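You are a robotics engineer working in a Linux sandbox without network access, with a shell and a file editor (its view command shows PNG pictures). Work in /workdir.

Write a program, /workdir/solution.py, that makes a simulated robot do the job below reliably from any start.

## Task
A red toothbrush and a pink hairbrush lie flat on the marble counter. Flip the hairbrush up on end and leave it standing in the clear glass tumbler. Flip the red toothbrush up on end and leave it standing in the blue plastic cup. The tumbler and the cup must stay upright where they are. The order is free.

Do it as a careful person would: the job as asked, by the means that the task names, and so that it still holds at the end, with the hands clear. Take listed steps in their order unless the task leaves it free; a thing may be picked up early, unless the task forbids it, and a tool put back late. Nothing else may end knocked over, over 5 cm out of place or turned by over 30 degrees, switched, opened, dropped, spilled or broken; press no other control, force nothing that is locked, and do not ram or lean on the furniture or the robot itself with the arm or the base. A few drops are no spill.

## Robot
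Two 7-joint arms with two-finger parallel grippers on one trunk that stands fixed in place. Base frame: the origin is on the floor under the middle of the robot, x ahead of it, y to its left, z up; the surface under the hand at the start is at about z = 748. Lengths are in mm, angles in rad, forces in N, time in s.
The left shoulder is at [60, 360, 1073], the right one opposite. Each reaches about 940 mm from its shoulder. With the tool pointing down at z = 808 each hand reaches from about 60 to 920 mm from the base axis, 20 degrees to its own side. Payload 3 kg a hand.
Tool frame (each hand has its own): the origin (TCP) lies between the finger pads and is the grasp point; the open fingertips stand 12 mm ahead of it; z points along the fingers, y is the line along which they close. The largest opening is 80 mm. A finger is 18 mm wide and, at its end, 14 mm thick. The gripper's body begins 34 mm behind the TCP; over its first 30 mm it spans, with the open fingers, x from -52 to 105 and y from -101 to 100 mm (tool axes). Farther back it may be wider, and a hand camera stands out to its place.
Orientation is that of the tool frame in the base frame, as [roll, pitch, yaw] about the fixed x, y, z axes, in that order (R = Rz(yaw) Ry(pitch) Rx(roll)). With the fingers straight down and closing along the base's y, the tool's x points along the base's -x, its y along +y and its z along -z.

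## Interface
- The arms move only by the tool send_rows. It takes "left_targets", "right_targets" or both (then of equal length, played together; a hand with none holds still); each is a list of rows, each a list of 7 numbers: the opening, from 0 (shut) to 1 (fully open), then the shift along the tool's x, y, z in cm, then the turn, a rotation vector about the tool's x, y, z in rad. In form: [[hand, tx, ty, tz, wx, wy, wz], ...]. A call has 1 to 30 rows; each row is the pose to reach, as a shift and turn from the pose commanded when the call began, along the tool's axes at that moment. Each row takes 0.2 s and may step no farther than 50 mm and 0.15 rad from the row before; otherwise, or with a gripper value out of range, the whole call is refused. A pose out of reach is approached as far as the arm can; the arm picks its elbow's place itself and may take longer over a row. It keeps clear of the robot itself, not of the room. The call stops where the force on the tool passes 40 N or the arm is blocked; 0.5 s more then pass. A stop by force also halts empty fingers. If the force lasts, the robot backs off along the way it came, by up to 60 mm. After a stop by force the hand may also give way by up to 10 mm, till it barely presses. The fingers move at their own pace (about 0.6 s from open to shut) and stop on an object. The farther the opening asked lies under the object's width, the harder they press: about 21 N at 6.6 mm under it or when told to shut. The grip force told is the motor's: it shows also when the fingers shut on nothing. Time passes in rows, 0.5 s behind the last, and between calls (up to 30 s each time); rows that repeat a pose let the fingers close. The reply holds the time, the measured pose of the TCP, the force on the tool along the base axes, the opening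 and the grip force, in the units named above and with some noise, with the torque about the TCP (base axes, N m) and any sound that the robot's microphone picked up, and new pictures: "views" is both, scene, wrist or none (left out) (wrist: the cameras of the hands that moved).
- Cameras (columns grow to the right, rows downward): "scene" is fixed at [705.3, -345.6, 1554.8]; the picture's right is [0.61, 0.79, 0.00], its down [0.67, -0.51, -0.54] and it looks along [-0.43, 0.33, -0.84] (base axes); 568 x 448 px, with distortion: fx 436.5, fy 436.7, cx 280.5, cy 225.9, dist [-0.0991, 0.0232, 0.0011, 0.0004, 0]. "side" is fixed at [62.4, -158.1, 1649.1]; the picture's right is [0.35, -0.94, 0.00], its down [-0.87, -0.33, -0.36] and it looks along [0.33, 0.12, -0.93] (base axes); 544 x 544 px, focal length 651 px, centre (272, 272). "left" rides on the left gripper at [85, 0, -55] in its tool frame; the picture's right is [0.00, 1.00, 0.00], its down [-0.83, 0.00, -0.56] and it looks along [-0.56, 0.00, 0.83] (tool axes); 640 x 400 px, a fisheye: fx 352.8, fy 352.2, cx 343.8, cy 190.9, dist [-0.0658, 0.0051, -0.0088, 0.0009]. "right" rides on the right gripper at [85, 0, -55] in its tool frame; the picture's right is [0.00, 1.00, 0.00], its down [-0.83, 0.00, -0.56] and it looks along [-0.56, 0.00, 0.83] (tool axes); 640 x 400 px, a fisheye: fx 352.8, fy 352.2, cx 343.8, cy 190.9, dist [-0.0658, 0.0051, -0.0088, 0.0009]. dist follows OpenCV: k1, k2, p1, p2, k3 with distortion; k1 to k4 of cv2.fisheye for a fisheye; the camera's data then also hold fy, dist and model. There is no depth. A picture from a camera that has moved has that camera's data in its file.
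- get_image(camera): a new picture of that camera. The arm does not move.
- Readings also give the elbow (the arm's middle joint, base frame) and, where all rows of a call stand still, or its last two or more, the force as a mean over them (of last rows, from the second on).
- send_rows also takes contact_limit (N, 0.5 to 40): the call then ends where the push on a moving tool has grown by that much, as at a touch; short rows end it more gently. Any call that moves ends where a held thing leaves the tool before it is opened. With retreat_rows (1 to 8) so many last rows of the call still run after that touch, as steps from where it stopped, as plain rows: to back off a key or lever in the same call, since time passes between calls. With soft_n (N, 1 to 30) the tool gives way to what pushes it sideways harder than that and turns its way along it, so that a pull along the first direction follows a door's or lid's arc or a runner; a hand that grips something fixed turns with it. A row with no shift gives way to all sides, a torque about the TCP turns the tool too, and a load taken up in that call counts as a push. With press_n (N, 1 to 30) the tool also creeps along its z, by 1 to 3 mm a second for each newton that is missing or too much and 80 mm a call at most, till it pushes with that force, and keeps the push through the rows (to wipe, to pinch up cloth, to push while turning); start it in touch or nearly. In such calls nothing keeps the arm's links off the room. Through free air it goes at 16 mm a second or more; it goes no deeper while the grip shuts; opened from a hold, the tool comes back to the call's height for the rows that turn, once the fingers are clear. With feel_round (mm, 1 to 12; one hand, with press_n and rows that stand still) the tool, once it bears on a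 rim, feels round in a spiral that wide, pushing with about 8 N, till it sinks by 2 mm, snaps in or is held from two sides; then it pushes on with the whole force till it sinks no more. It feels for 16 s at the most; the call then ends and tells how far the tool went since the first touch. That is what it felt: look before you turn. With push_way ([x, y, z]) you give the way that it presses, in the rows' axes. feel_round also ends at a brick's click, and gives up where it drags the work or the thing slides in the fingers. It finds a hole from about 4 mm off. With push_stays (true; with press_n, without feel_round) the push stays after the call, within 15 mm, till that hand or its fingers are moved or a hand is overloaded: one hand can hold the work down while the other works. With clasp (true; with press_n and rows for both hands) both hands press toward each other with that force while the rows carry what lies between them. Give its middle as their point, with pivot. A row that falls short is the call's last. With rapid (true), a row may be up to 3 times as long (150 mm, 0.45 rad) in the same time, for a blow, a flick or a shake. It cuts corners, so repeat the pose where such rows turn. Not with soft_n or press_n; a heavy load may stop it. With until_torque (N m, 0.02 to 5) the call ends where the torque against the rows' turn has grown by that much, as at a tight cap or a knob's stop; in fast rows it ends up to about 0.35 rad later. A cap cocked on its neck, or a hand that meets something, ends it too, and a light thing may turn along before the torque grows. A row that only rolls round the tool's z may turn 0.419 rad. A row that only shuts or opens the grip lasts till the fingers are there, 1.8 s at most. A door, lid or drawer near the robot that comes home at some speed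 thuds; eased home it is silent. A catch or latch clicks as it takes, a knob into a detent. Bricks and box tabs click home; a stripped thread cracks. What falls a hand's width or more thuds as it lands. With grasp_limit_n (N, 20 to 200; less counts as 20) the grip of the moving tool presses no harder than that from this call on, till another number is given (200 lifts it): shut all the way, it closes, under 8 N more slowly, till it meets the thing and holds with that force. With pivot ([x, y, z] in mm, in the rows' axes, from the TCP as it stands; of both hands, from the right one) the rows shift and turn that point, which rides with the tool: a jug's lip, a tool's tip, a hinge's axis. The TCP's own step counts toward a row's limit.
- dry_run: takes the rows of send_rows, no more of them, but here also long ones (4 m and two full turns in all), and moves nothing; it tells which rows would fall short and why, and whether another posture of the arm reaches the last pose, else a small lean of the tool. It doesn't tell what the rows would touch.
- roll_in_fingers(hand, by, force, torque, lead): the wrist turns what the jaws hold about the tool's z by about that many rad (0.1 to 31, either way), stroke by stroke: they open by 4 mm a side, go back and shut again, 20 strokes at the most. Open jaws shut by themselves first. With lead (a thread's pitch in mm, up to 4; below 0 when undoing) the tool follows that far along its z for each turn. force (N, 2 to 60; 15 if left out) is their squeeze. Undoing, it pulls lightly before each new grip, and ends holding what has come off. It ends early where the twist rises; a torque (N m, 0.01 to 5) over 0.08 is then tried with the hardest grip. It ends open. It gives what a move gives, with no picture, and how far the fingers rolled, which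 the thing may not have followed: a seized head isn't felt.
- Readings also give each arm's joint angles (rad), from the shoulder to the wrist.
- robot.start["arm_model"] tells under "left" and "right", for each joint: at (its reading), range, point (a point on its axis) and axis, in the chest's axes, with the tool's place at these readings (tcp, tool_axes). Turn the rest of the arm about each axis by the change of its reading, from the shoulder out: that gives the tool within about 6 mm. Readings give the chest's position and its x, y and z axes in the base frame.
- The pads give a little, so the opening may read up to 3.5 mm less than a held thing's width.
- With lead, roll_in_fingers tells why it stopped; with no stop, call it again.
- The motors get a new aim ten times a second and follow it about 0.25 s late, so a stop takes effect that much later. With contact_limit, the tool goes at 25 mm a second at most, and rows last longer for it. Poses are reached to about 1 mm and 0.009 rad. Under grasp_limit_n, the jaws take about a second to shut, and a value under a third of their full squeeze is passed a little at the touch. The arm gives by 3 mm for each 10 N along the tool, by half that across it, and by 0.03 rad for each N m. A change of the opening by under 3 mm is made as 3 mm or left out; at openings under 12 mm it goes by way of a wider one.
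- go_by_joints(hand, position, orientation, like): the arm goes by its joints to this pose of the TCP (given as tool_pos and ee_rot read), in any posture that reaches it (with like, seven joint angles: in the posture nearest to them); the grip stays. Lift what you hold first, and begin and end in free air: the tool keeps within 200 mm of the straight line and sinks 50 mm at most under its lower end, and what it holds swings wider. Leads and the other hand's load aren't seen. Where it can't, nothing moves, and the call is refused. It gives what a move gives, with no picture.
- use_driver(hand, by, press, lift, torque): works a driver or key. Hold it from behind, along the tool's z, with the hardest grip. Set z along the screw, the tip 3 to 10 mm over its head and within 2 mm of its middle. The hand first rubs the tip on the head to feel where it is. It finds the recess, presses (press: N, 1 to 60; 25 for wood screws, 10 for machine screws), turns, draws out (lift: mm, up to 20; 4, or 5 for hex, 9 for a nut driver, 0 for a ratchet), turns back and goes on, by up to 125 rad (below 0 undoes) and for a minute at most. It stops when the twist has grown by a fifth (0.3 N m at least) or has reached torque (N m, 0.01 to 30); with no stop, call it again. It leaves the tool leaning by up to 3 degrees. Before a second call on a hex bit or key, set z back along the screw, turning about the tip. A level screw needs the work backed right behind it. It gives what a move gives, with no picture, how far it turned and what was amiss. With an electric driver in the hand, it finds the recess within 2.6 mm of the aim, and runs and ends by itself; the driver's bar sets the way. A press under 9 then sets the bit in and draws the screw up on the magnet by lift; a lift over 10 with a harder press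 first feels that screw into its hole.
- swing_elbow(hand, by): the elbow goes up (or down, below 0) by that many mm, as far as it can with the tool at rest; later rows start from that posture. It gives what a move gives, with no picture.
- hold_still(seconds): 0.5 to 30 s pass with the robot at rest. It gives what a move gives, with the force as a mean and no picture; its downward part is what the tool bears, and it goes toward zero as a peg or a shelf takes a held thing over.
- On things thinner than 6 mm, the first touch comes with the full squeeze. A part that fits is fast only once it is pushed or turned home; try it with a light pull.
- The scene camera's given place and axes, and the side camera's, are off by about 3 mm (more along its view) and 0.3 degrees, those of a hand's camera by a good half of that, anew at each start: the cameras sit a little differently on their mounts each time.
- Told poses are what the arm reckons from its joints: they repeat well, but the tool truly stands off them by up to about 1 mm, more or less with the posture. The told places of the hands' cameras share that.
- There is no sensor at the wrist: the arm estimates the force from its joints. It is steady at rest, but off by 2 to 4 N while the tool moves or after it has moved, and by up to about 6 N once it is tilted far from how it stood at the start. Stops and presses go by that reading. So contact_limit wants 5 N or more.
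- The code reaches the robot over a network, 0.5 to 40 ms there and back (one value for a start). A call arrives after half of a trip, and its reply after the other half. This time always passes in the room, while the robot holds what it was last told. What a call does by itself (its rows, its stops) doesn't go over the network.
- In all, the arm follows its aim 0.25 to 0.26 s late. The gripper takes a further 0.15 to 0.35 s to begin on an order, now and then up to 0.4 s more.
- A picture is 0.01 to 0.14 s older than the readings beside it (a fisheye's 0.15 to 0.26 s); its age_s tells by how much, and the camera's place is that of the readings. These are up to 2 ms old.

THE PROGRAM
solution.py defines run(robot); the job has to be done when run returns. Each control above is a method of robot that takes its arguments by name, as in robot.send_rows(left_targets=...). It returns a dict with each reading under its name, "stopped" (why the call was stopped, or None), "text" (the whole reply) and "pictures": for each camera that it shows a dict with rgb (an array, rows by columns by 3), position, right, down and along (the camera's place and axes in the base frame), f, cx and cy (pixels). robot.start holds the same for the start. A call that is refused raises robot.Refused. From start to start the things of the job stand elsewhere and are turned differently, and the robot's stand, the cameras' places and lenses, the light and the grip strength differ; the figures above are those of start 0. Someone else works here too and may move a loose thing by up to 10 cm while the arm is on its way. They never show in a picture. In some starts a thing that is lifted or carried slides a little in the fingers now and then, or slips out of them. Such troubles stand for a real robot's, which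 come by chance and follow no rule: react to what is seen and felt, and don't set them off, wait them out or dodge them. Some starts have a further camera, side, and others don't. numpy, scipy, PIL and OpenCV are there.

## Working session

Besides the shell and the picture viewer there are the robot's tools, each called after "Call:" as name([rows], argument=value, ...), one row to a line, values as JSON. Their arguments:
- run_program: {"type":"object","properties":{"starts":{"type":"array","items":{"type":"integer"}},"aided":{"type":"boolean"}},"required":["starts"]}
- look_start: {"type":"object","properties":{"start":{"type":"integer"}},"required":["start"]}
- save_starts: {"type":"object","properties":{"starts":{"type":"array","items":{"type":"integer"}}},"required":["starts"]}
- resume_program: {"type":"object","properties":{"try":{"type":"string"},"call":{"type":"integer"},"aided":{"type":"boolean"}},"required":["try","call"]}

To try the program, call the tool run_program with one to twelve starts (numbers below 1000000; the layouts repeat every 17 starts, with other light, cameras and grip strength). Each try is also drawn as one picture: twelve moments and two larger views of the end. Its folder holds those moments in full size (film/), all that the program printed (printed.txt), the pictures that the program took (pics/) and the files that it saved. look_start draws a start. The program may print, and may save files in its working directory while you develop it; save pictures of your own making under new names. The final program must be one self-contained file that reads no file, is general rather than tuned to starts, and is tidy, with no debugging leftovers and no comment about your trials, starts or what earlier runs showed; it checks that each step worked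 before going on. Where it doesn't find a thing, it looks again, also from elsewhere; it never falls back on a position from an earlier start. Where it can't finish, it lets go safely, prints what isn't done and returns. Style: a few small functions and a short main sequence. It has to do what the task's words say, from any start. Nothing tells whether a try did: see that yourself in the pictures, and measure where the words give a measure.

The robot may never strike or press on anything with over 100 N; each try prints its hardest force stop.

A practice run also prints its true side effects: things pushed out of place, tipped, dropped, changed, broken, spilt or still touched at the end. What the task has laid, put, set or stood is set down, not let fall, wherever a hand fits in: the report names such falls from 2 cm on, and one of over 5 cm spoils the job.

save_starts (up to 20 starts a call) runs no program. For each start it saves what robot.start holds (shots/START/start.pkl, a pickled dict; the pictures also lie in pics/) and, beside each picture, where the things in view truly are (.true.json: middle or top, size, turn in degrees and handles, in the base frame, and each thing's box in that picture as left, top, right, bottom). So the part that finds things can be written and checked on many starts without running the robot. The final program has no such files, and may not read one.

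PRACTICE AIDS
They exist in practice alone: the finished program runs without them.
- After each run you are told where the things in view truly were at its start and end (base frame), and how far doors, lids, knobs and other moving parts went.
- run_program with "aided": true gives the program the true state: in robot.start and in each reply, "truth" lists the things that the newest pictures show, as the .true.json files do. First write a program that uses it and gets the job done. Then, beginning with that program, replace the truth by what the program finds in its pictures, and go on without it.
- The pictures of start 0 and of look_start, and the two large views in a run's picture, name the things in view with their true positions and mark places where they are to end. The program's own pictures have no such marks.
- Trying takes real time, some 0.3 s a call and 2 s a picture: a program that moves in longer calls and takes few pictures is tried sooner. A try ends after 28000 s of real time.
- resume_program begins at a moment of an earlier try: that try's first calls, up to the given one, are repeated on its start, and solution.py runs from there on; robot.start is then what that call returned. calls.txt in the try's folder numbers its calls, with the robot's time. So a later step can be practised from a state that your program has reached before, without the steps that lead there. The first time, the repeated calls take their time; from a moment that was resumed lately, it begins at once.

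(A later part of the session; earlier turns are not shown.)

View /workdir/pics/m_scene0.png

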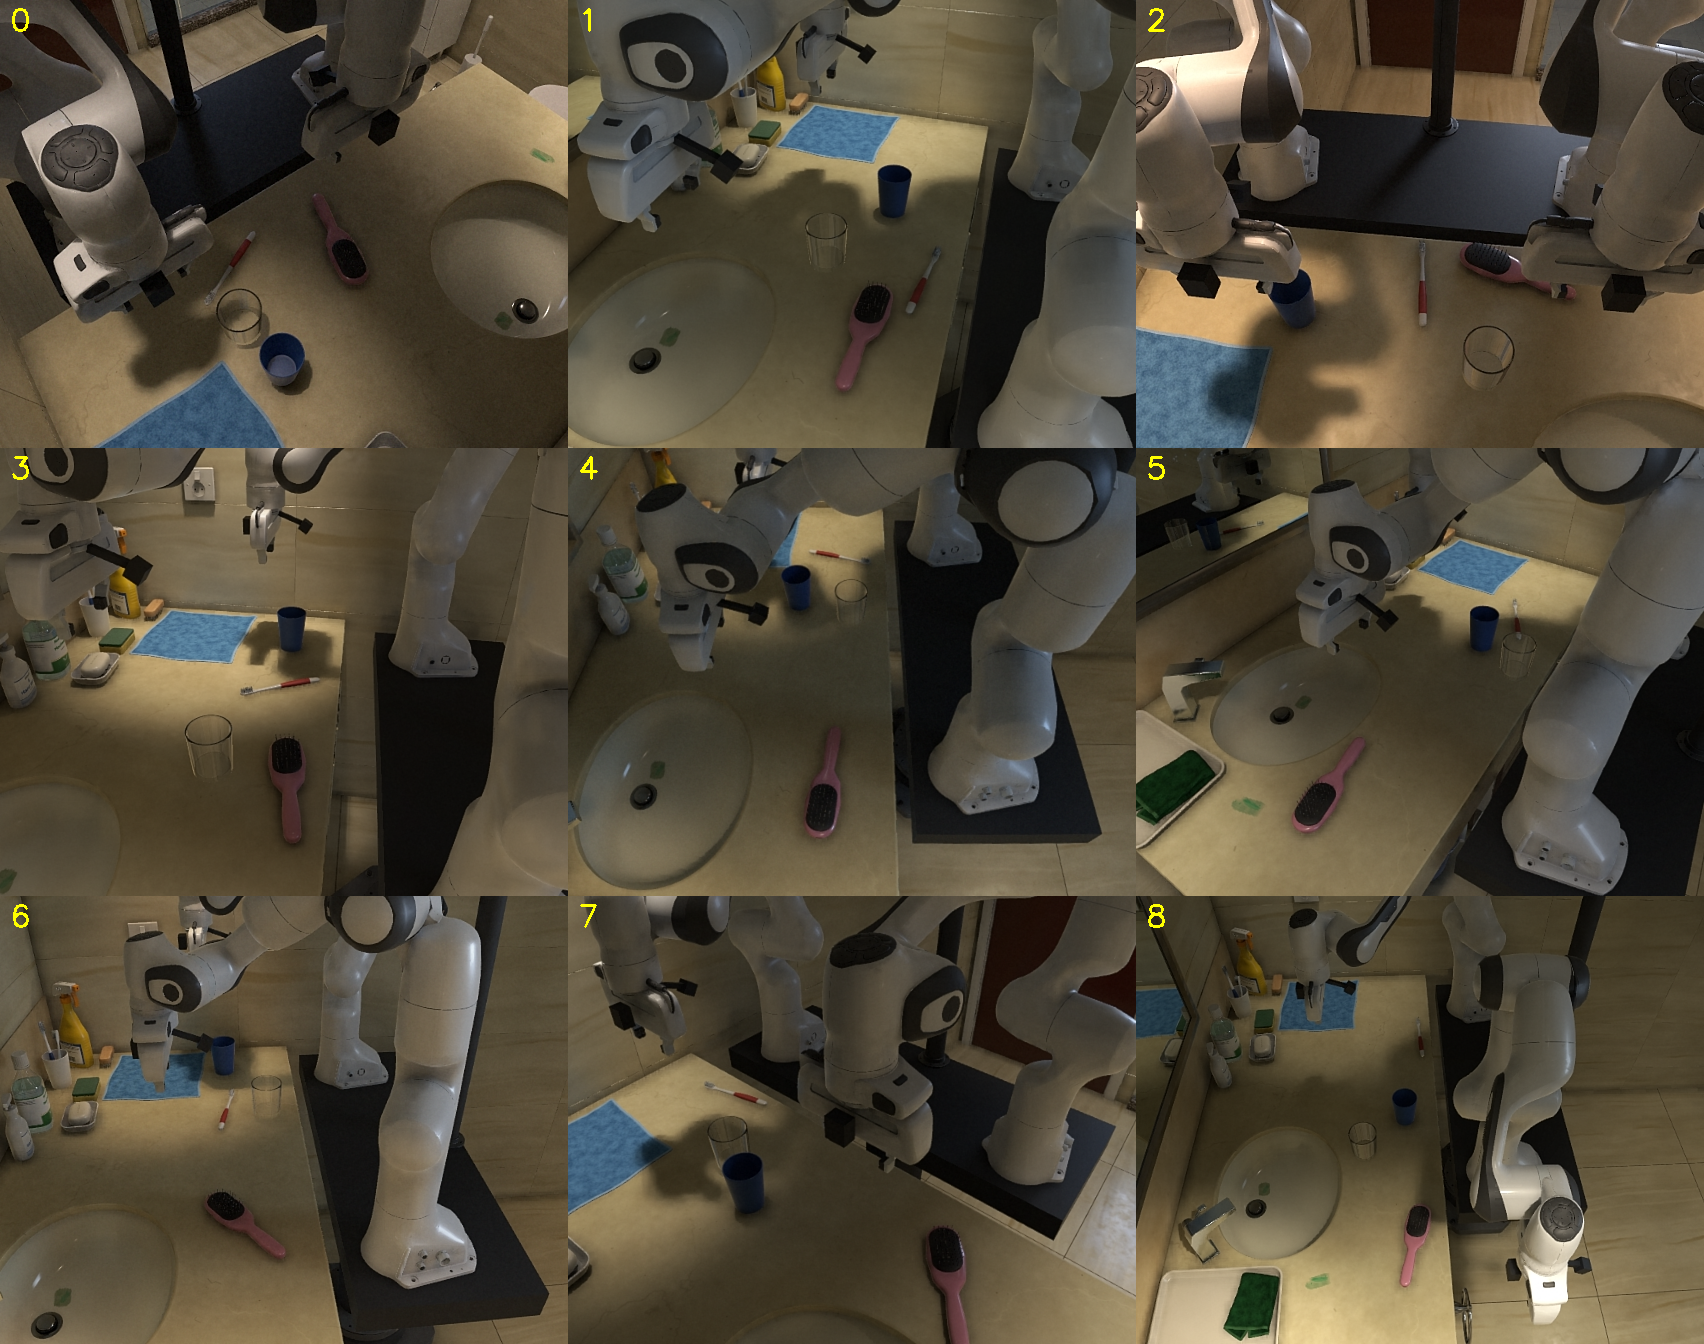

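View /workdir/pics/m_scene1.png

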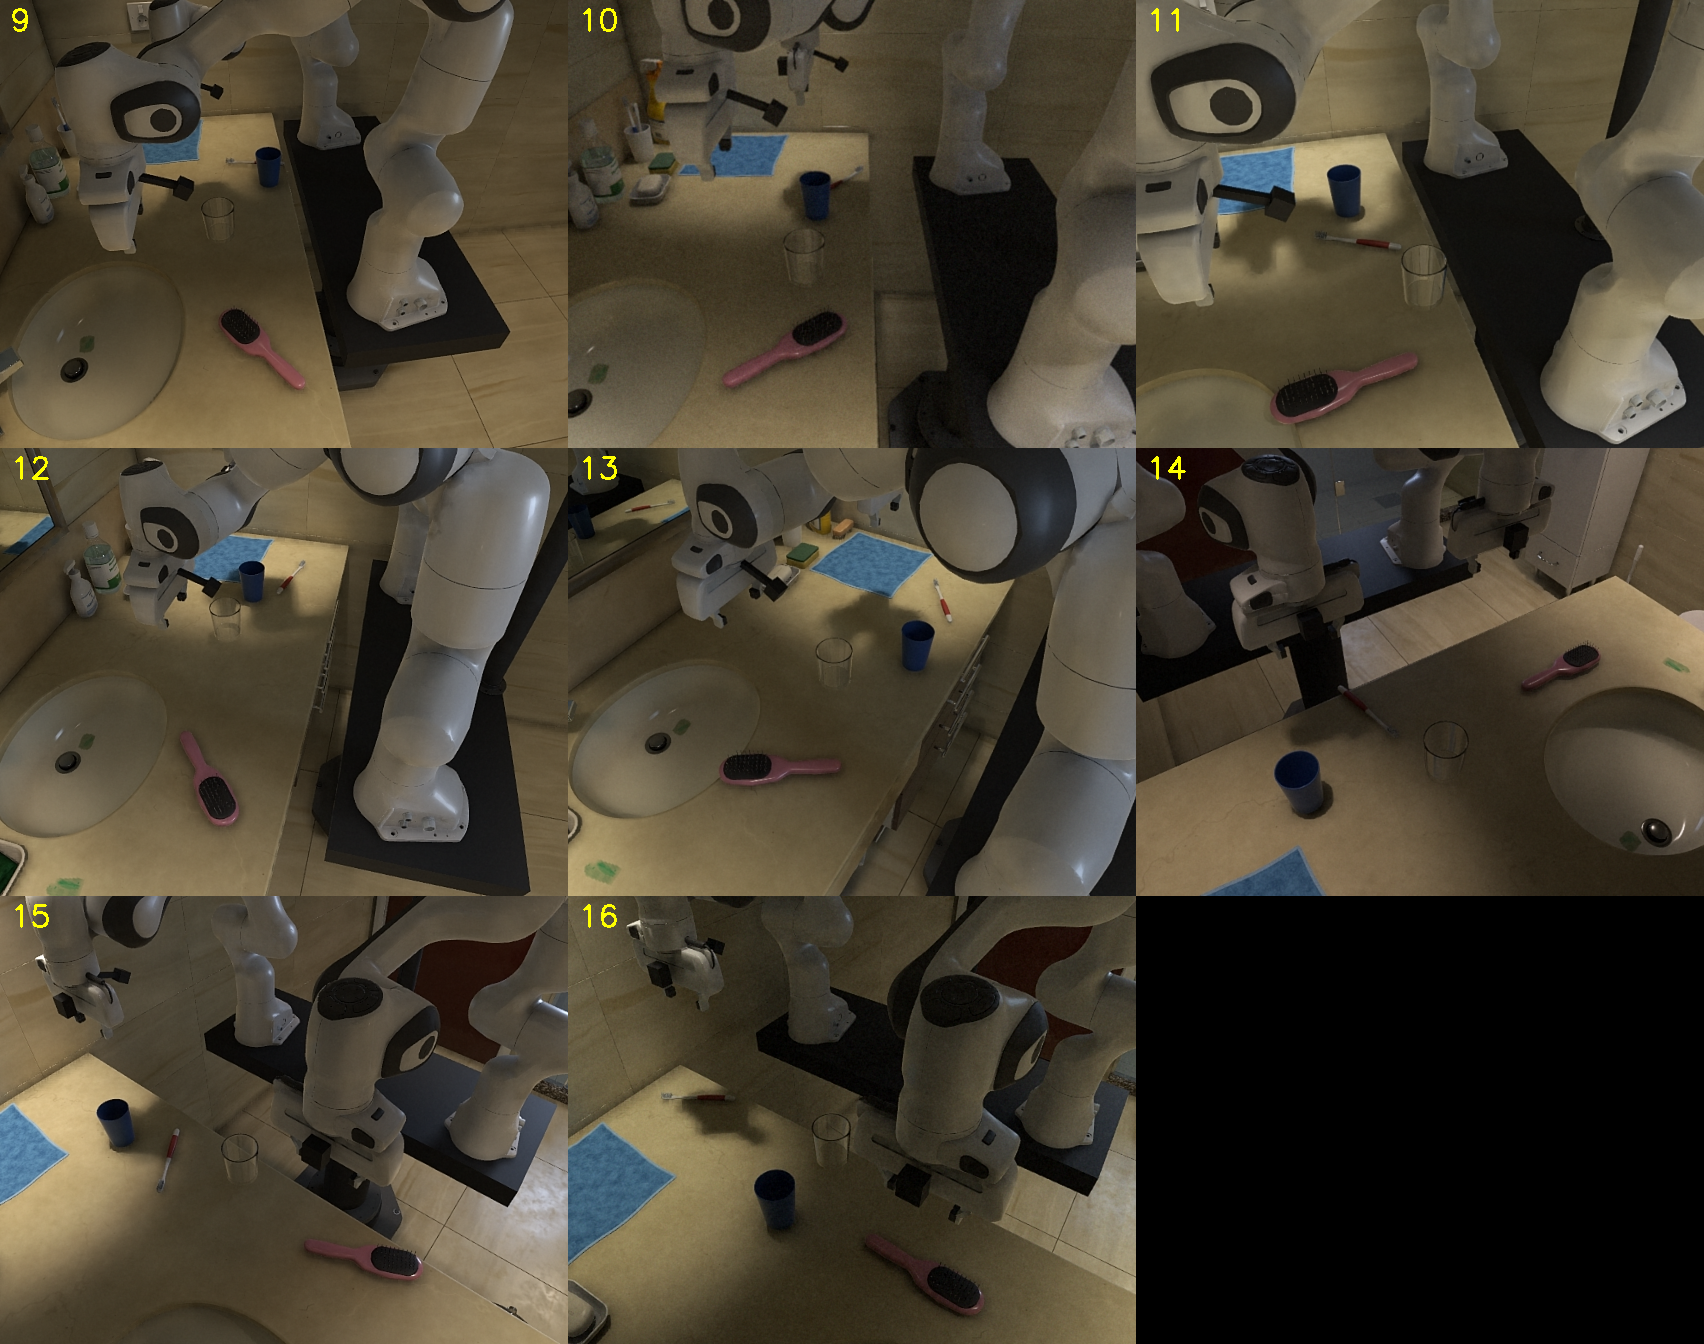

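View /workdir/pics/m_side0.png

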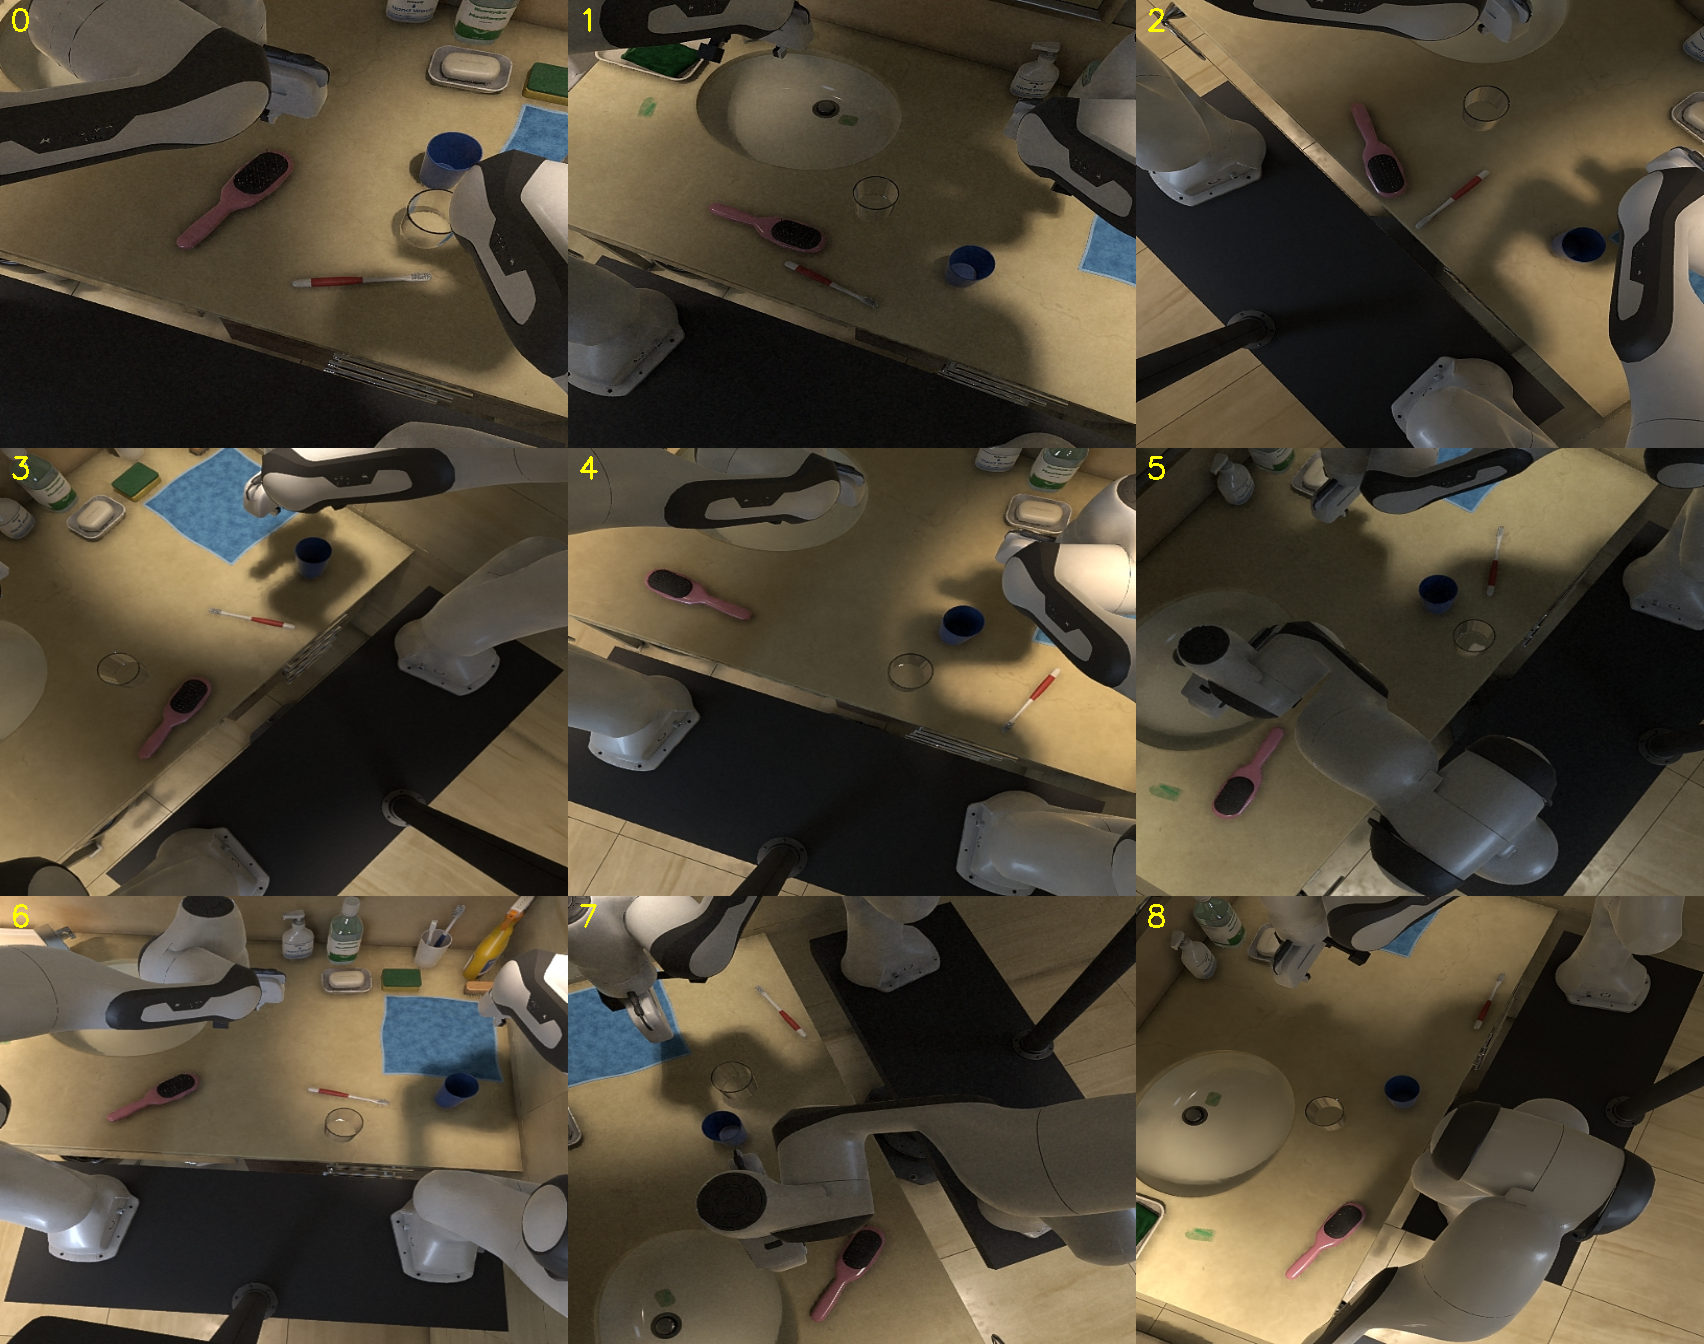

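```bash
mkdir -p /workdir/dev; cd /workdir; cat > dev/base.py <<'EOF'
import numpy as np, cv2, pickle, time
from scipy.spatial.transform import Rotation as Rot
def pose_of(r,hand):
    T=np.eye(4); T[:3,:3]=Rot.from_euler('xyz',r[hand+'_ee_rot']).as_matrix(); T[:3,3]=r[hand+'_tool_pos']; return T
def frame(p,x,z):
    z=np.array(z,float); z/=np.linalg.norm(z); x=np.array(x,float); x-=z*(x@z); x/=np.linalg.norm(x)
    T=np.eye(4); T[:3,:3]=np.c_[x,np.cross(z,x),z]; T[:3,3]=p; return T
class Bot:
    def __init__(s,robot):
        s.robot=robot; s.r=robot.start; s.open={'left':1.0,'right':1.0}; s.log=[]
    def move(s,hand,T,opening=None,step=40,turn=0.12,**kw):
        if opening is not None: s.open[hand]=opening
        while True:
            D=np.linalg.inv(pose_of(s.r,hand))@T
            w=Rot.from_matrix(D[:3,:3]).as_rotvec(); t=D[:3,3]
            n=int(max(1,np.ceil(np.linalg.norm(t)/step),np.ceil(np.linalg.norm(w)/turn)))
            rows=[[s.open[hand],*(t*k/n/10),*(w*k/n)] for k in range(1,min(n,30)+1)]
            s.r=s.robot.send_rows(**{hand+'_targets':[[float(v) for v in r] for r in rows]},**kw)
            s.log.append({k:v for k,v in s.r.items()})
            if n<=30 or s.r['stopped']: break
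        E=np.linalg.inv(pose_of(s.r,hand))@T
        print(hand,'t',s.r['clock'],'err',np.round(E[:3,3],1),np.round(Rot.from_matrix(E[:3,:3]).as_rotvec(),3),'q',s.r[hand+'_joint angles'],'w',s.r[hand+'_width'],'F',s.r[hand+'_ft_force'],s.r['stopped'])
        return s.r
    def pic(s,cam):
        r=s.robot.get_image(camera=cam); s.log.append(dict(r)); return r
def truth(r,name):
    return [t for t in r['truth'] if t['name']==name and 'centre' in t and t.get('tilt',0)<45][0]
EOF
cat dev/base.py > solution.py; cat >> solution.py <<'EOF'
def run(robot):
    b=Bot(robot); s=robot.start
    print(type(s['truth']), [t['name'] for t in s['truth']])
    hb=truth(s,'hairbrush'); tb=truth(s,'toothbrush'); tu=truth(s,'tumbler'); cu=truth(s,'plastic cup')
    def look(hand,p,dist,az=np.pi,el=np.pi/2):
        a=np.array([-np.cos(el)*np.cos(az),-np.cos(el)*np.sin(az),-np.sin(el)])
        dn=np.array([-np.sin(el)*np.cos(az),-np.sin(el)*np.sin(az),np.cos(el)])
        z=0.83*a-0.56*dn; x=-0.56*a-0.83*dn
        return None
    r=robot.dry_run(left_targets=[[1,0,0,5,0,0,0],[1,0,0,5,0,0,3.0],[1,-100,0,5,0,0,3.0]]); print(r)
    # hairbrush views
    c=np.array(hb['centre']); 
    b.move('left',frame([c[0]+20,c[1],880],[-1,0,0],[0,0,-1]),views='wrist'); print(b.r['text']); print(b.r.keys())
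    b.move('left',frame([c[0]+120,c[1],880],[-1,0,0],[-0.56,0,-0.83]),views='wrist')
    b.move('left',frame([c[0]+20,c[1],1050],[-1,0,0],[0,0,-1]))
    c=np.array(tb['centre'])
    b.move('right',frame([c[0]+20,c[1],1000],[-1,0,0],[0,0,-1]))
    b.move('right',frame([c[0]+10,c[1],830],[-1,0,0],[0,0,-1]),views='wrist')
    b.move('right',frame([c[0]+10,c[1],790],[-1,0,0],[0,0,-1]),views='wrist')
    b.move('right',frame([c[0]+10,c[1],950],[-1,0,0],[0,0,-1]))
    c=np.array(cu['centre'])
    b.move('right',frame([c[0]+10,c[1],950],[-1,0,0],[0,0,-1]),views='wrist')
    b.move('right',frame([450,-250,1050],[-1,0,0],[0,0,-1]))
    c=np.array(tu['centre'])
    b.move('left',frame([c[0]+10,c[1],920],[-1,0,0],[0,0,-1]),views='wrist')
    b.move('left',frame([c[0]+70,c[1],900],[-1,0,0],[-0.56,0,-0.83]),views='wrist')
    # hand seen by the other
    b.move('left',frame([480,150,1000],[-1,0,0],[0,0,-1]))
    b.move('left',frame([480,150,1000],[0,1,0],[0,0,-1]))
    b.move('left',frame([480,120,1000],[0,0,1],[0,-1,0.45]))
    b.move('right',frame([480,-130,1040],[-1,0,0],[0,0,-1]),views='both')
    b.pic('left')
    b.move('right',frame([480,-130,1040],[0,-1,0],[0,0,-1]))
    b.pic('left')
    b.move('right',frame([480,-130,1040],[-1,0,0],[0,0,-1]))
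    b.move('right',frame([480,-130,1040],[0,1,0],[0,0,-1]))
    b.pic('left')
    pickle.dump(b.log,open('log.pkl','wb'))
EOF
```

```text
(no output)
```

Call:
run_program(starts=[3], aided=true)

```text
start 3: the program ran to its end; ended at 42 s after 22 calls; force stops 0; side effects: none; picture: runs/002_start3/film.png
truly, at the start (base frame, mm): hairbrush middle [323.0, 138.0, 768.0], turned -78.0 degrees; tumbler top [463.0, 116.0, 760.0], turned 129.0 degrees; toothbrush middle [384.0, -161.0, 756.0], turned 26.0 degrees; beaker top [387.0, -355.0, 752.0], turned 45.0 degrees; plastic cup middle [387.0, -355.0, 798.0], turned 45.0 degrees; socket switch middle [670.0, -535.0, 1147.0], turned to -7.0 degrees (shut -7.0, open 7.0); tumbler middle [463.0, 116.0, 794.0], turned 129.0 degrees; blue cloth middle [659.0, -384.0, 749.0], its own corners [[512.0, -529.0, 749.0], [793.0, -531.0, 749.0], [801.0, -248.0, 749.0], [520.0, -245.0, 749.0]], 100% lying open; top vanity drawer middle [548.0, -233.0, 653.0], slid to 0.0 (shut 0.0, open 575.0); soap pump bottle pump middle [947.0, -10.0, 906.0], slid to -0.0 (shut 0.0, open 13.0); spray bottle trigger middle [883.0, -467.0, 973.0], turned to -0.0 degrees (shut 0.0, open 20.0)
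truly, at the end (base frame, mm): hairbrush middle [323.0, 138.0, 768.0], turned -78.0 degrees; tumbler top [463.0, 116.0, 760.0], turned 129.0 degrees; toothbrush middle [384.0, -161.0, 756.0], turned 26.0 degrees; beaker top [387.0, -355.0, 752.0], turned 45.0 degrees; tumbler middle [463.0, 116.0, 794.0], turned 129.0 degrees; plastic cup middle [387.0, -355.0, 798.0], turned 45.0 degrees; top vanity drawer middle [548.0, -233.0, 653.0], slid to 0.0 (shut 0.0, open 575.0); blue cloth middle [659.0, -384.0, 749.0], its own corners [[512.0, -529.0, 749.0], [793.0, -531.0, 749.0], [801.0, -248.0, 749.0], [520.0, -245.0, 749.0]], 100% lying open; bar of soap middle [835.0, -150.0, 772.0], turned -81.0 degrees
truly, parts that move: socket switch turns from -7 (shut) to 7 (open) degrees: -7 at the start, -7 to -7 on the way, -7 at the end; top vanity drawer slides from 0 (shut) to 575 (open) mm: 0 at the start, 0 to 0 on the way, 0 at the end; soap pump bottle pump slides from 0 (shut) to 13 (open) mm: -0 at the start, -0 to -0 on the way, -0 at the end; spray bottle trigger turns from 0 (shut) to 20 (open) degrees: -0 at the start, -0 to -0 on the way, -0 at the end; second vanity drawer slides from 0 (shut) to 575 (open) mm: 0 at the start, 0 to 0 on the way, 0 at the end; third vanity drawer slides from 0 (shut) to 575 (open) mm: 0 at the start, 0 to 0 on the way, 0 at the end
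ight_elbow', "left joints allow a turn about the tool's z of", 'chest position', 'chest axes', 'truth', 'pictures'])
left t 4.7 err [-0.4  0.   0.4] [-0.002 -0.     0.   ] q [0.305, 0.297, 0.129, 2.187, 0.218, 1.213, 0.305] w 80.1 F [-0.4, -0.9, -1.2] None
left t 6.9 err [1.7 0.5 0.3] [ 0.004 -0.005  0.   ] q [0.4, -0.574, 0.253, 2.667, 0.159, 1.045, 0.532] w 80.1 F [-1.3, -0.7, -0.8] None
right t 8.7 err [-0.1 -0.5 -0.6] [-0.004 -0.    -0.   ] q [0.168, -0.38, 0.365, 2.646, 0.171, 0.862, 0.396] w 80.1 F [-0.1, -2.1, 1.6] None
right t 10.2 err [-0.5 -0.3  1. ] [-0.001  0.     0.   ] q [0.112, 0.094, 0.398, 2.758, -0.124, 0.3, 0.627] w 80.1 F [-1.1, -2.1, 0.9] None
right t 11.1 err [ 0.8 -0.1 -0.6] [-0.001  0.     0.   ] q [0.199, 0.251, 0.257, 2.721, -0.349, 0.187, 0.791] w 80.1 F [0.1, -1.5, 1.3] None
right t 12.6 err [-0.8  0.9  0.4] [0.002 0.002 0.   ] q [0.129, -0.312, 0.433, 2.73, 0.201, 0.705, 0.389] w 80.1 F [-0.4, 0.7, 0.6] None
right t 14.1 err [ 0.1  0.2 -0.3] [ 0.006  0.002 -0.   ] q [-0.077, -0.457, 0.103, 2.883, 0.077, 0.714, -0.044] w 80.1 F [0.6, -0.3, 0.2] None
right t 15.5 err [-0.  -0.7 -0.3] [-0.002 -0.    -0.   ] q [0.017, -0.421, 0.25, 2.55, 0.117, 1.004, 0.183] w 80.1 F [0.5, -2.1, 0.0] None
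left t 17.7 err [-0.4 -0.4  0.6] [-0.004  0.002  0.002] q [0.281, 0.04, 0.251, 2.461, -0.012, 0.637, 0.543] w 80.1 F [-0.4, -0.3, -1.0] None
left t 19.4 err [-0.6 -0.2  0.2] [-0.001 -0.001 -0.007] q [0.201, 0.499, 0.222, 1.813, 0.131, 1.389, 0.358] w 80.1 F [-1.0, -1.5, -1.1] None
left t 20.9 err [-0.2  1.3 -0.3] [0.006 0.007 0.004] q [0.229, -0.145, 0.237, 2.429, 0.033, 0.848, 0.445] w 80.1 F [-0.4, -0.8, -1.1] None
left t 24.2 err [-0.2  0.4  0.1] [-0.002 -0.001 -0.002] q [0.335, -0.14, 0.127, 2.424, 0.023, 0.857, -1.126] w 80.1 F [0.5, -0.5, 0.1] None
left t 30.2 err [-0.   0.3  0.1] [-0.004 -0.001  0.008] q [0.021, 0.396, 0.023, 2.442, 1.745, 1.953, 0.337] w 80.1 F [-0.3, -0.1, -2.1] None
right t 31.5 err [ 0.3 -0.1 -0.6] [-0.004 -0.001 -0.002] q [0.079, -0.18, 0.414, 2.342, 0.084, 0.969, 0.44] w 80.1 F [-0.3, -1.8, 2.4] None
right t 34.9 err [-0.3  0.2 -0.4] [-0.002 -0.003 -0.   ] q [0.22, -0.175, 0.274, 2.347, 0.052, 0.963, -1.11] w 80.1 F [-1.5, -1.1, 1.6] None
right t 38.2 err [-0.2  0.4  0.7] [ 0.002 -0.003  0.002] q [0.099, -0.183, 0.389, 2.344, 0.087, 0.972, 0.431] w 80.1 F [-0.7, -1.1, 0.6] None
right t 41.5 err [-0.3 -0.1  0.2] [ 0.001 -0.002  0.   ] q [-0.091, -0.201, 0.574, 2.344, 0.134, 0.97, 1.97] w 80.1 F [-0.5, -0.5, -0.5] None
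```

```bash
cd /workdir; ls runs/002_start3 runs/002_start3/pics; head -c 3500 runs/002_start3/printed.txt; cat runs/002_start3/calls.txt | head -5; python3 -c "
import cv2,glob,numpy as np
fs=sorted(glob.glob('runs/002_start3/pics/*.png'))
fs=[f for f in fs if not '000_' in f and ('left' in f or 'right' in f)]
print(fs)
ims=[cv2.imread(f) for f in fs]
while len(ims)%3: ims.append(ims[0]*0)
cv2.imwrite('pics/a.png',np.vstack([np.hstack(ims[i:i+3]) for i in range(0,len(ims),3)]))
"
```

```text
runs/002_start3:
calls.txt
film
film.png
log.pkl
pics
printed.txt
solution.py

runs/002_start3/pics:
000_left.json
000_left.png
000_right.json
000_right.png
000_scene.json
000_scene.png
000_side.json
000_side.png
002_left.json
002_left.png
003_left.json
003_left.png
007_right.json
007_right.png
008_right.json
008_right.png
011_right.json
011_right.png
013_left.json
013_left.png
015_left.json
015_left.png
021_right.json
021_right.png
021_scene.json
021_scene.png
022_left.json
022_left.png
024_left.json
024_left.png
028_left.json
028_left.png
<class 'list'> ['hairbrush', 'tumbler', 'toothbrush', 'beaker', 'plastic cup', 'socket switch', 'tumbler', 'blue cloth', 'top vanity drawer', 'soap pump bottle pump', 'spray bottle trigger']
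{'stopped': None, 'text': 'left hand would fall short: row 3 (row 3: the arm is stretched; short by 781.0 mm and 0.0 rad; no clear posture reaches the last pose from here)', 'left hand would fall short': 'row 3 (row 3: the arm is stretched; short by 781.0 mm and 0.0 rad; no clear posture reaches the last pose from here)', 'truth': [{'name': 'hairbrush', 'centre': [323.0, 138.0, 768.0], 'size': [234.0, 68.0, 40.0], 'yaw': -78.0, 'tilt': 3, 'foot_top_z': [746.0, 790.0], 'handles': [[308.0, 207.0, 757.0]]}, {'name': 'tumbler', 'top': [463.0, 116.0, 760.0], 'size': [49.0, 49.0], 'yaw': 129.0}, {'name': 'toothbrush', 'centre': [384.0, -161.0, 756.0], 'size': [190.0, 15.0, 17.0], 'yaw': 26.0, 'tilt': 0, 'foot_top_z': [748.0, 765.0], 'handles': [[350.0, -178.0, 752.0]]}, {'name': 'beaker', 'top': [387.0, -355.0, 752.0], 'size': [39.0, 39.0], 'yaw': 45.0}, {'name': 'plastic cup', 'centre': [387.0, -355.0, 798.0], 'size': [74.0, 72.0, 100.0], 'yaw': 45.0, 'tilt': 0, 'foot_top_z': [748.0, 848.0]}, {'name': 'socket switch', 'centre': [670.0, -535.0, 1147.0], 'handles': [[670.0, -532.0, 1140.0]], 'moves': 'turns', 'axis': [-1.0, 0.0, 0.0], 'pivot': [670.0, -536.0, 1147.0], 'now': -7.0, 'shut_open': [-7.0, 7.0]}, {'name': 'tumbler', 'centre': [463.0, 116.0, 794.0], 'size': [80.0, 78.0, 92.0], 'yaw': 129.0, 'tilt': 0, 'foot_top_z': [748.0, 840.0]}, {'name': 'blue cloth', 'centre': [659.0, -384.0, 749.0], 'corners': [[793.0, -531.0, 749.0], [801.0, -248.0, 749.0], [520.0, -245.0, 749.0], [512.0, -529.0, 749.0]], 'top_z': 752.0, 'own_corners': [[512.0, -529.0, 749.0], [793.0, -531.0, 749.0], [801.0, -248.0, 749.0], [520.0, -245.0, 749.0]], 'lies_open': 1.0}, {'name': 'top vanity drawer', 'centre': [548.0, -233.0, 653.0], 'handles': [[252.0, -233.0, 667.0]], 'moves': 'slides', 'axis': [-1.0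, 0.0, 0.0], 'now': 0.0, 'shut_open': [0.0, 575.0]}, {'name': 'soap pump bottle pump', 'centre': [947.0, -10.0, 906.0], 'handles': [[950.0, -20.0, 913.0]], 'moves': 'slides', 'axis': [0.0, 0.0, -1.0], 'now': -0.0, 'shut_open': [0.0, 13.0]}, {'name': 'spray bottle trigger', 'centre': [883.0, -467.0, 973.0], 'handles': [[877.0, -463.0, 968.0]], 'moves': 'turns', 'axis': [-0.5, -0.87, 0.0], 'pivot': [887.0, -469.0, 996.0], 'now': -0.0, 'shut_open': [0.0, 20.0]}], 'pictures': {}}
left t 2.4 err [-0.5  0.1 -0.9] [ 0.     0.002 -0.   ] q [0.415, -0.162, 0.276, 2.855, 0.098, 0.442, 0.599] w 80.1 F [-1.8, 0.8, -1.7] None
clock: 2.4
left_tool_pos: [342.5, 137.9, 879.1]
left_ee_rot: [-3.142, 0.002, -3.142]
left_ft_force: [-1.8, 0.8, -1.7]
left_moment: [0.04, -0.12, -0.05]
left_width: 80.1
left_grip_force: 0.1
left_joint angles: [0.415, -0.162, 0.276, 2.855, 0.098, 0.442, 0.599]
left_elbow: [75.9, 328.1, 1397.9]
right_tool_pos: [451.2, -361.2, 999.2]
right_ee_rot: [-3.142, 0.0, 3.142]
right_ft_force: [-0.3, 0.1, -0.2]
right_moment: [0.0, 0.0, 0.01]
right_width: 80.1
right_grip_force: 0.2
right_joint angles: [-0.058, -0.38, 0.056, 2.669, 0.028, 0.852, -0.024]
right_elbow: [20.1, -352.7, 1396.9]
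left joints allow a turn about the tool's z of: [4.363, -1.571]
chest position: [0.0, 0.1, 1072.9]
chest axes: [[1.0, 0.0001, -0.0001], [-0.0001, 1.0, 0.0], [0.0001, 0.0, 1.0]]
dict_keys(['stopped', 'text', 'clock', 'left_tool_pos', 'left_ee_rot', 'left_ft_force', 'left_moment', 'left_width', 'left_gri1 0.1 s dry_run
2 2.4 s send_rows
3 4.7 s send_rows
4 6.9 s send_rows
5 8.7 s send_rows
['runs/002_start3/pics/002_left.png', 'runs/002_start3/pics/003_left.png', 'runs/002_start3/pics/007_right.png', 'runs/002_start3/pics/008_right.png', 'runs/002_start3/pics/011_right.png', 'runs/002_start3/pics/013_left.png', 'runs/002_start3/pics/015_left.png', 'runs/002_start3/pics/021_right.png', 'runs/002_start3/pics/022_left.png', 'runs/002_start3/pics/024_left.png', 'runs/002_start3/pics/028_left.png']
```

View /workdir/pics/a.png

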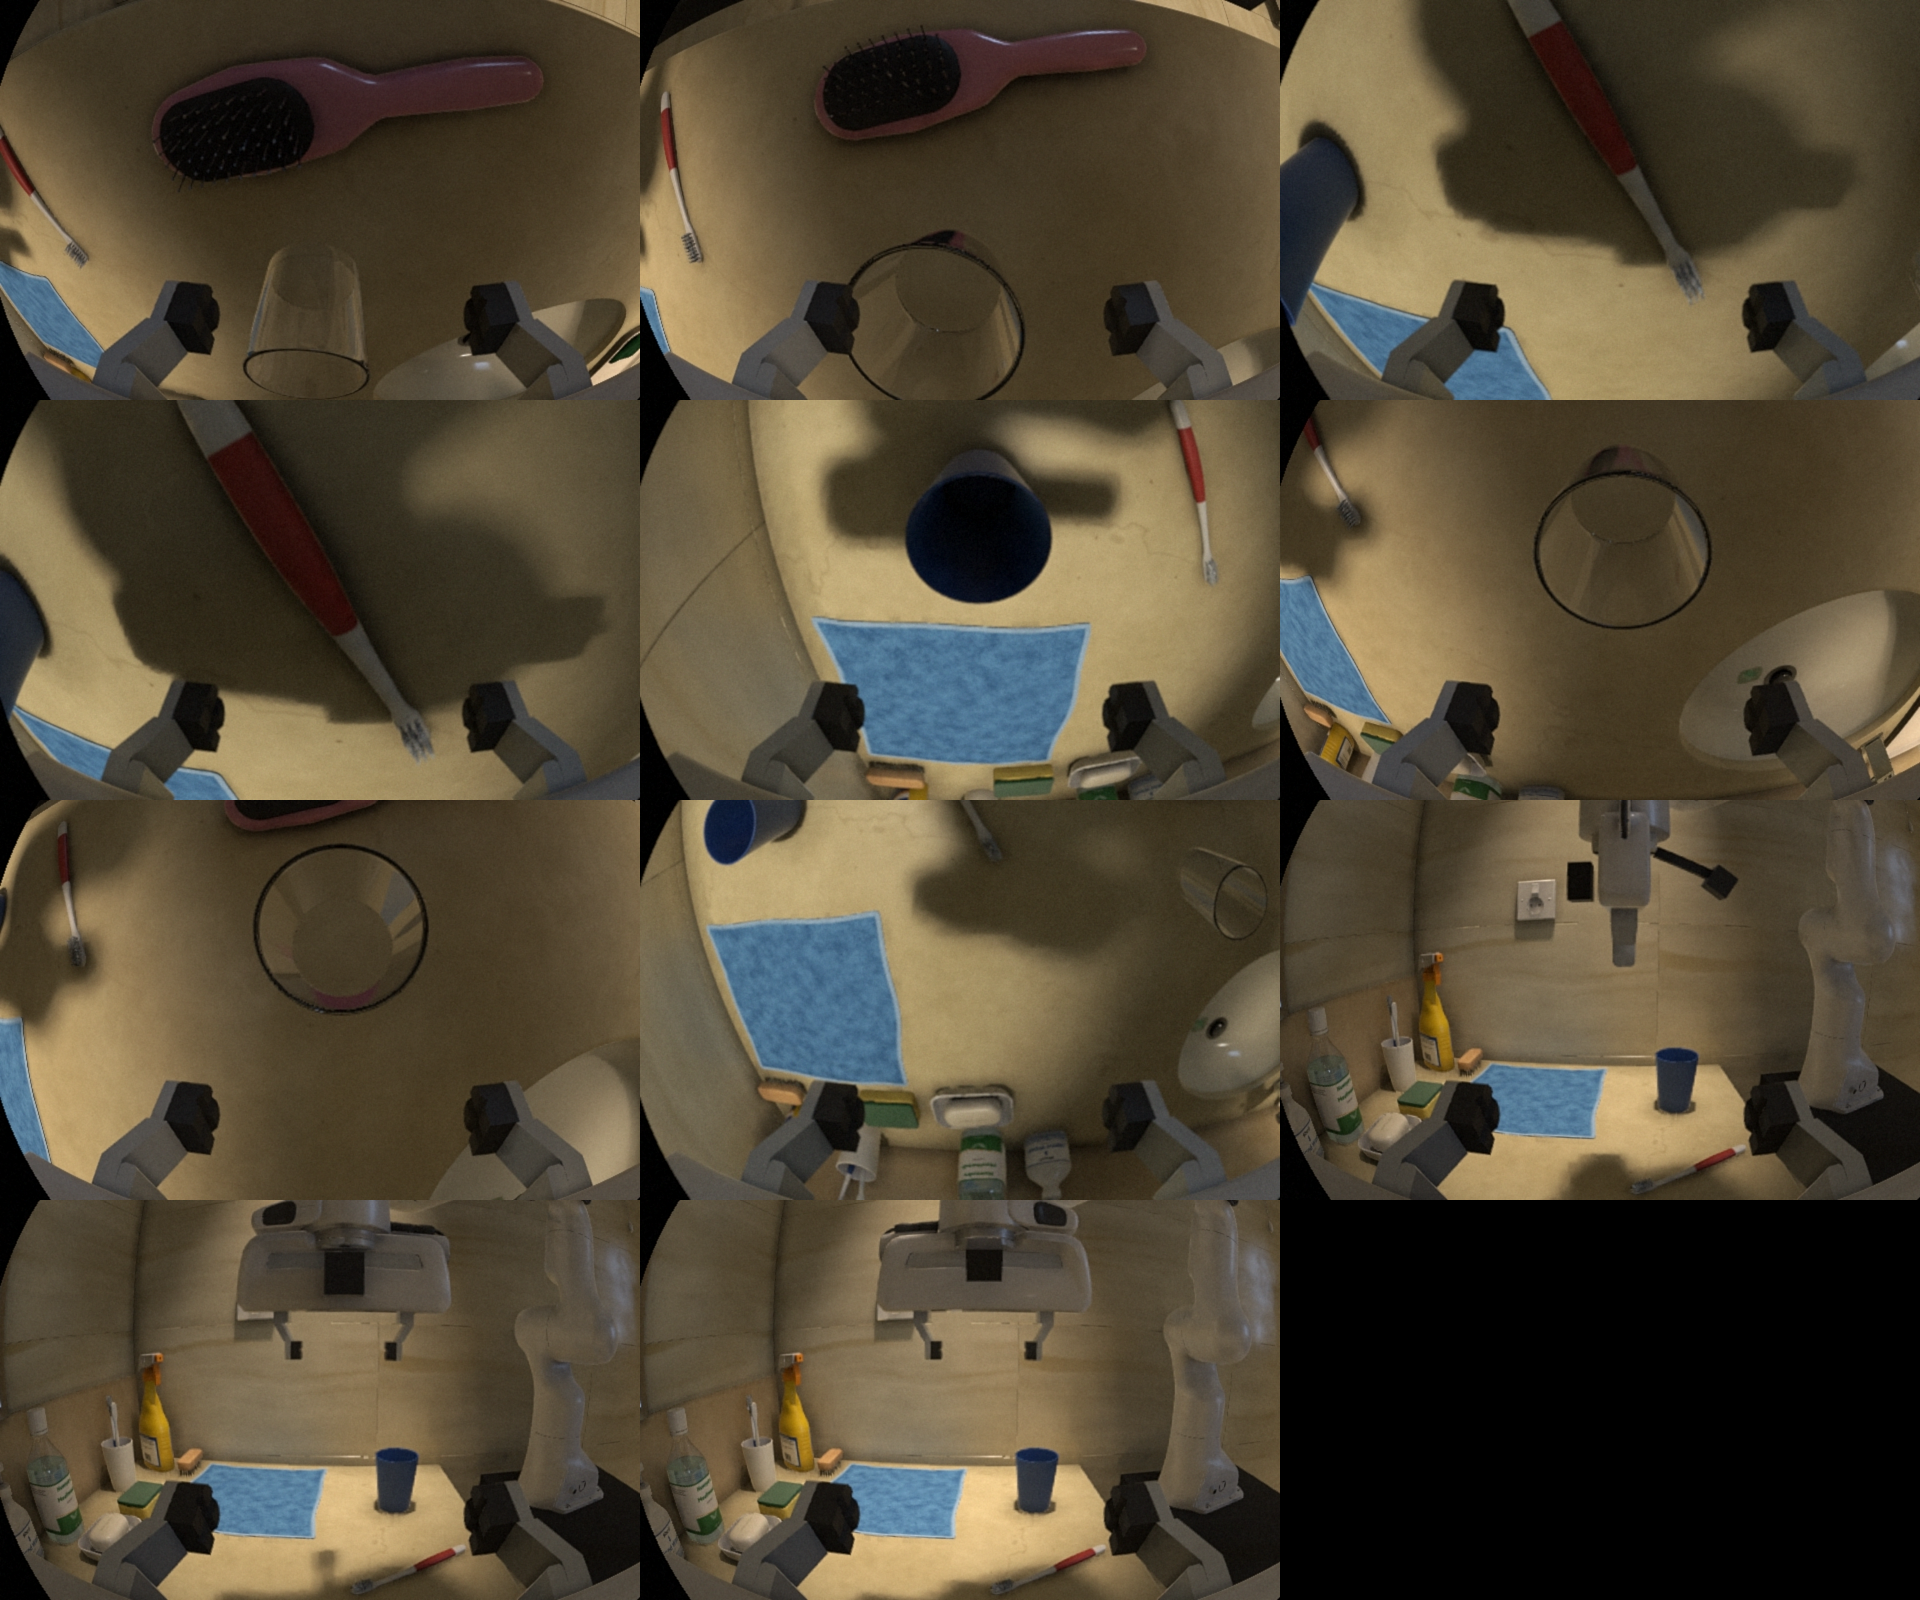

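```bash
cd /workdir; cat > dev/cam.py <<'EOF'
import numpy as np, cv2, json
def project(pic,P):
    P=np.asarray(P,float)-pic['position']
    x,y,z=P@pic['right'],P@pic['down'],P@pic['along']
    k=pic.get('dist'); model=pic.get('model')
    if model=='fisheye':
        r=np.hypot(x,y)+1e-9; th=np.arctan2(r,z); t2=th*th
        s=th*(1+t2*(k[0]+t2*(k[1]+t2*(k[2]+t2*k[3]))))/r
        u,v,ok=x*s,y*s,th<1.1
    else:
        zz=np.maximum(z,1e-3); u,v=x/zz,y/zz; r2=u*u+v*v; ok=(z>1)&(r2<1.2)
        if k is not None:
            s=1+r2*(k[0]+r2*(k[1]+r2*k[4]))
            u,v=u*s+2*k[2]*u*v+k[3]*(r2+2*u*u), v*s+k[2]*(r2+2*v*v)+2*k[3]*u*v
    return u*pic['f']+pic['cx'], v*pic.get('fy',pic['f'])+pic['cy'], ok
def load(path):
    p=json.load(open(path+'.json'))
    for k in ('position','right','down','along'): p[k]=np.array(p[k])
    p['rgb']=cv2.imread(path+'.png')[:,:,::-1].copy(); return p
def plane(pic,o,a,b,ra,rb,res):
    A,B=np.meshgrid(np.arange(*ra,res),np.arange(*rb,res))
    P=np.array(o)+A[...,None]*np.array(a)+B[...,None]*np.array(b)
    u,v,ok=project(pic,P)
    return cv2.remap(pic['rgb'],np.where(ok,u,-9).astype(np.float32),v.astype(np.float32),cv2.INTER_CUBIC)
def grid(im,ra,rb,res,st=10,gain=1.8):
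    im=np.clip(im*gain,0,255).astype(np.uint8)[:,:,::-1].copy(); ov=im.copy()
    for a in range(int(np.ceil(ra[0]/st))*st,ra[1],st):
        x=int((a-ra[0])/res); cv2.line(ov,(x,0),(x,9999),(0,255,0),1)
        if a%(2*st)==0: cv2.putText(im,str(a),(x,12),0,0.4,(255,255,255))
    for b in range(int(np.ceil(rb[0]/st))*st,rb[1],st):
        y=int((b-rb[0])/res); cv2.line(ov,(0,y),(9999,y),(0,255,0),1); cv2.putText(im,str(b),(0,y),0,0.4,(255,255,255))
    return cv2.addWeighted(im,0.8,ov,0.2,0)
EOF
python3 -c "
import sys; sys.path.insert(0,'dev')
from cam import *
d='runs/002_start3/pics/'
out=[]
ra=(-130,130); res=0.2
def ob(f,c,yaw,z,rb):
    y=np.radians(yaw); a=[np.cos(y),np.sin(y),0]; b=[np.sin(y),-np.cos(y),0]
    out.append(grid(plane(load(d+f),[c[0],c[1],z],a,b,ra,rb,res),ra,rb,res))
ob('002_left',(323,138),-78,758,(-45,45))
ob('007_right',(384,-161),26,752,(-15,15))
ob('011_right',(384,-161),26,752,(-15,15))
y=np.radians(26); rb=(-25,10)
out.append(grid(plane(load(d+'013_left'),[384,-161,748],[np.cos(y),np.sin(y),0],[0,0,-1],ra,rb,res),ra,rb,res))
out.append(grid(plane(load(d+'022_left'),[384,-161,748],[np.cos(y),np.sin(y),0],[0,0,-1],ra,rb,res),ra,rb,res))
cv2.imwrite('pics/a.png',np.vstack(out))
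ra=(-130,130); rb=(-120,30); res=0.4
o=[grid(plane(load(d+'022_left'),[480,-130,1040],[-1,0,0],[0,0,-1],ra,rb,res),ra,rb,res),grid(plane(load(d+'024_left'),[480,-130,1040],[-1,0,0],[0,0,-1],ra,rb,res),ra,rb,res)]
cv2.imwrite('pics/b.png',np.hstack(o))
"

```

```text
(no output)
```

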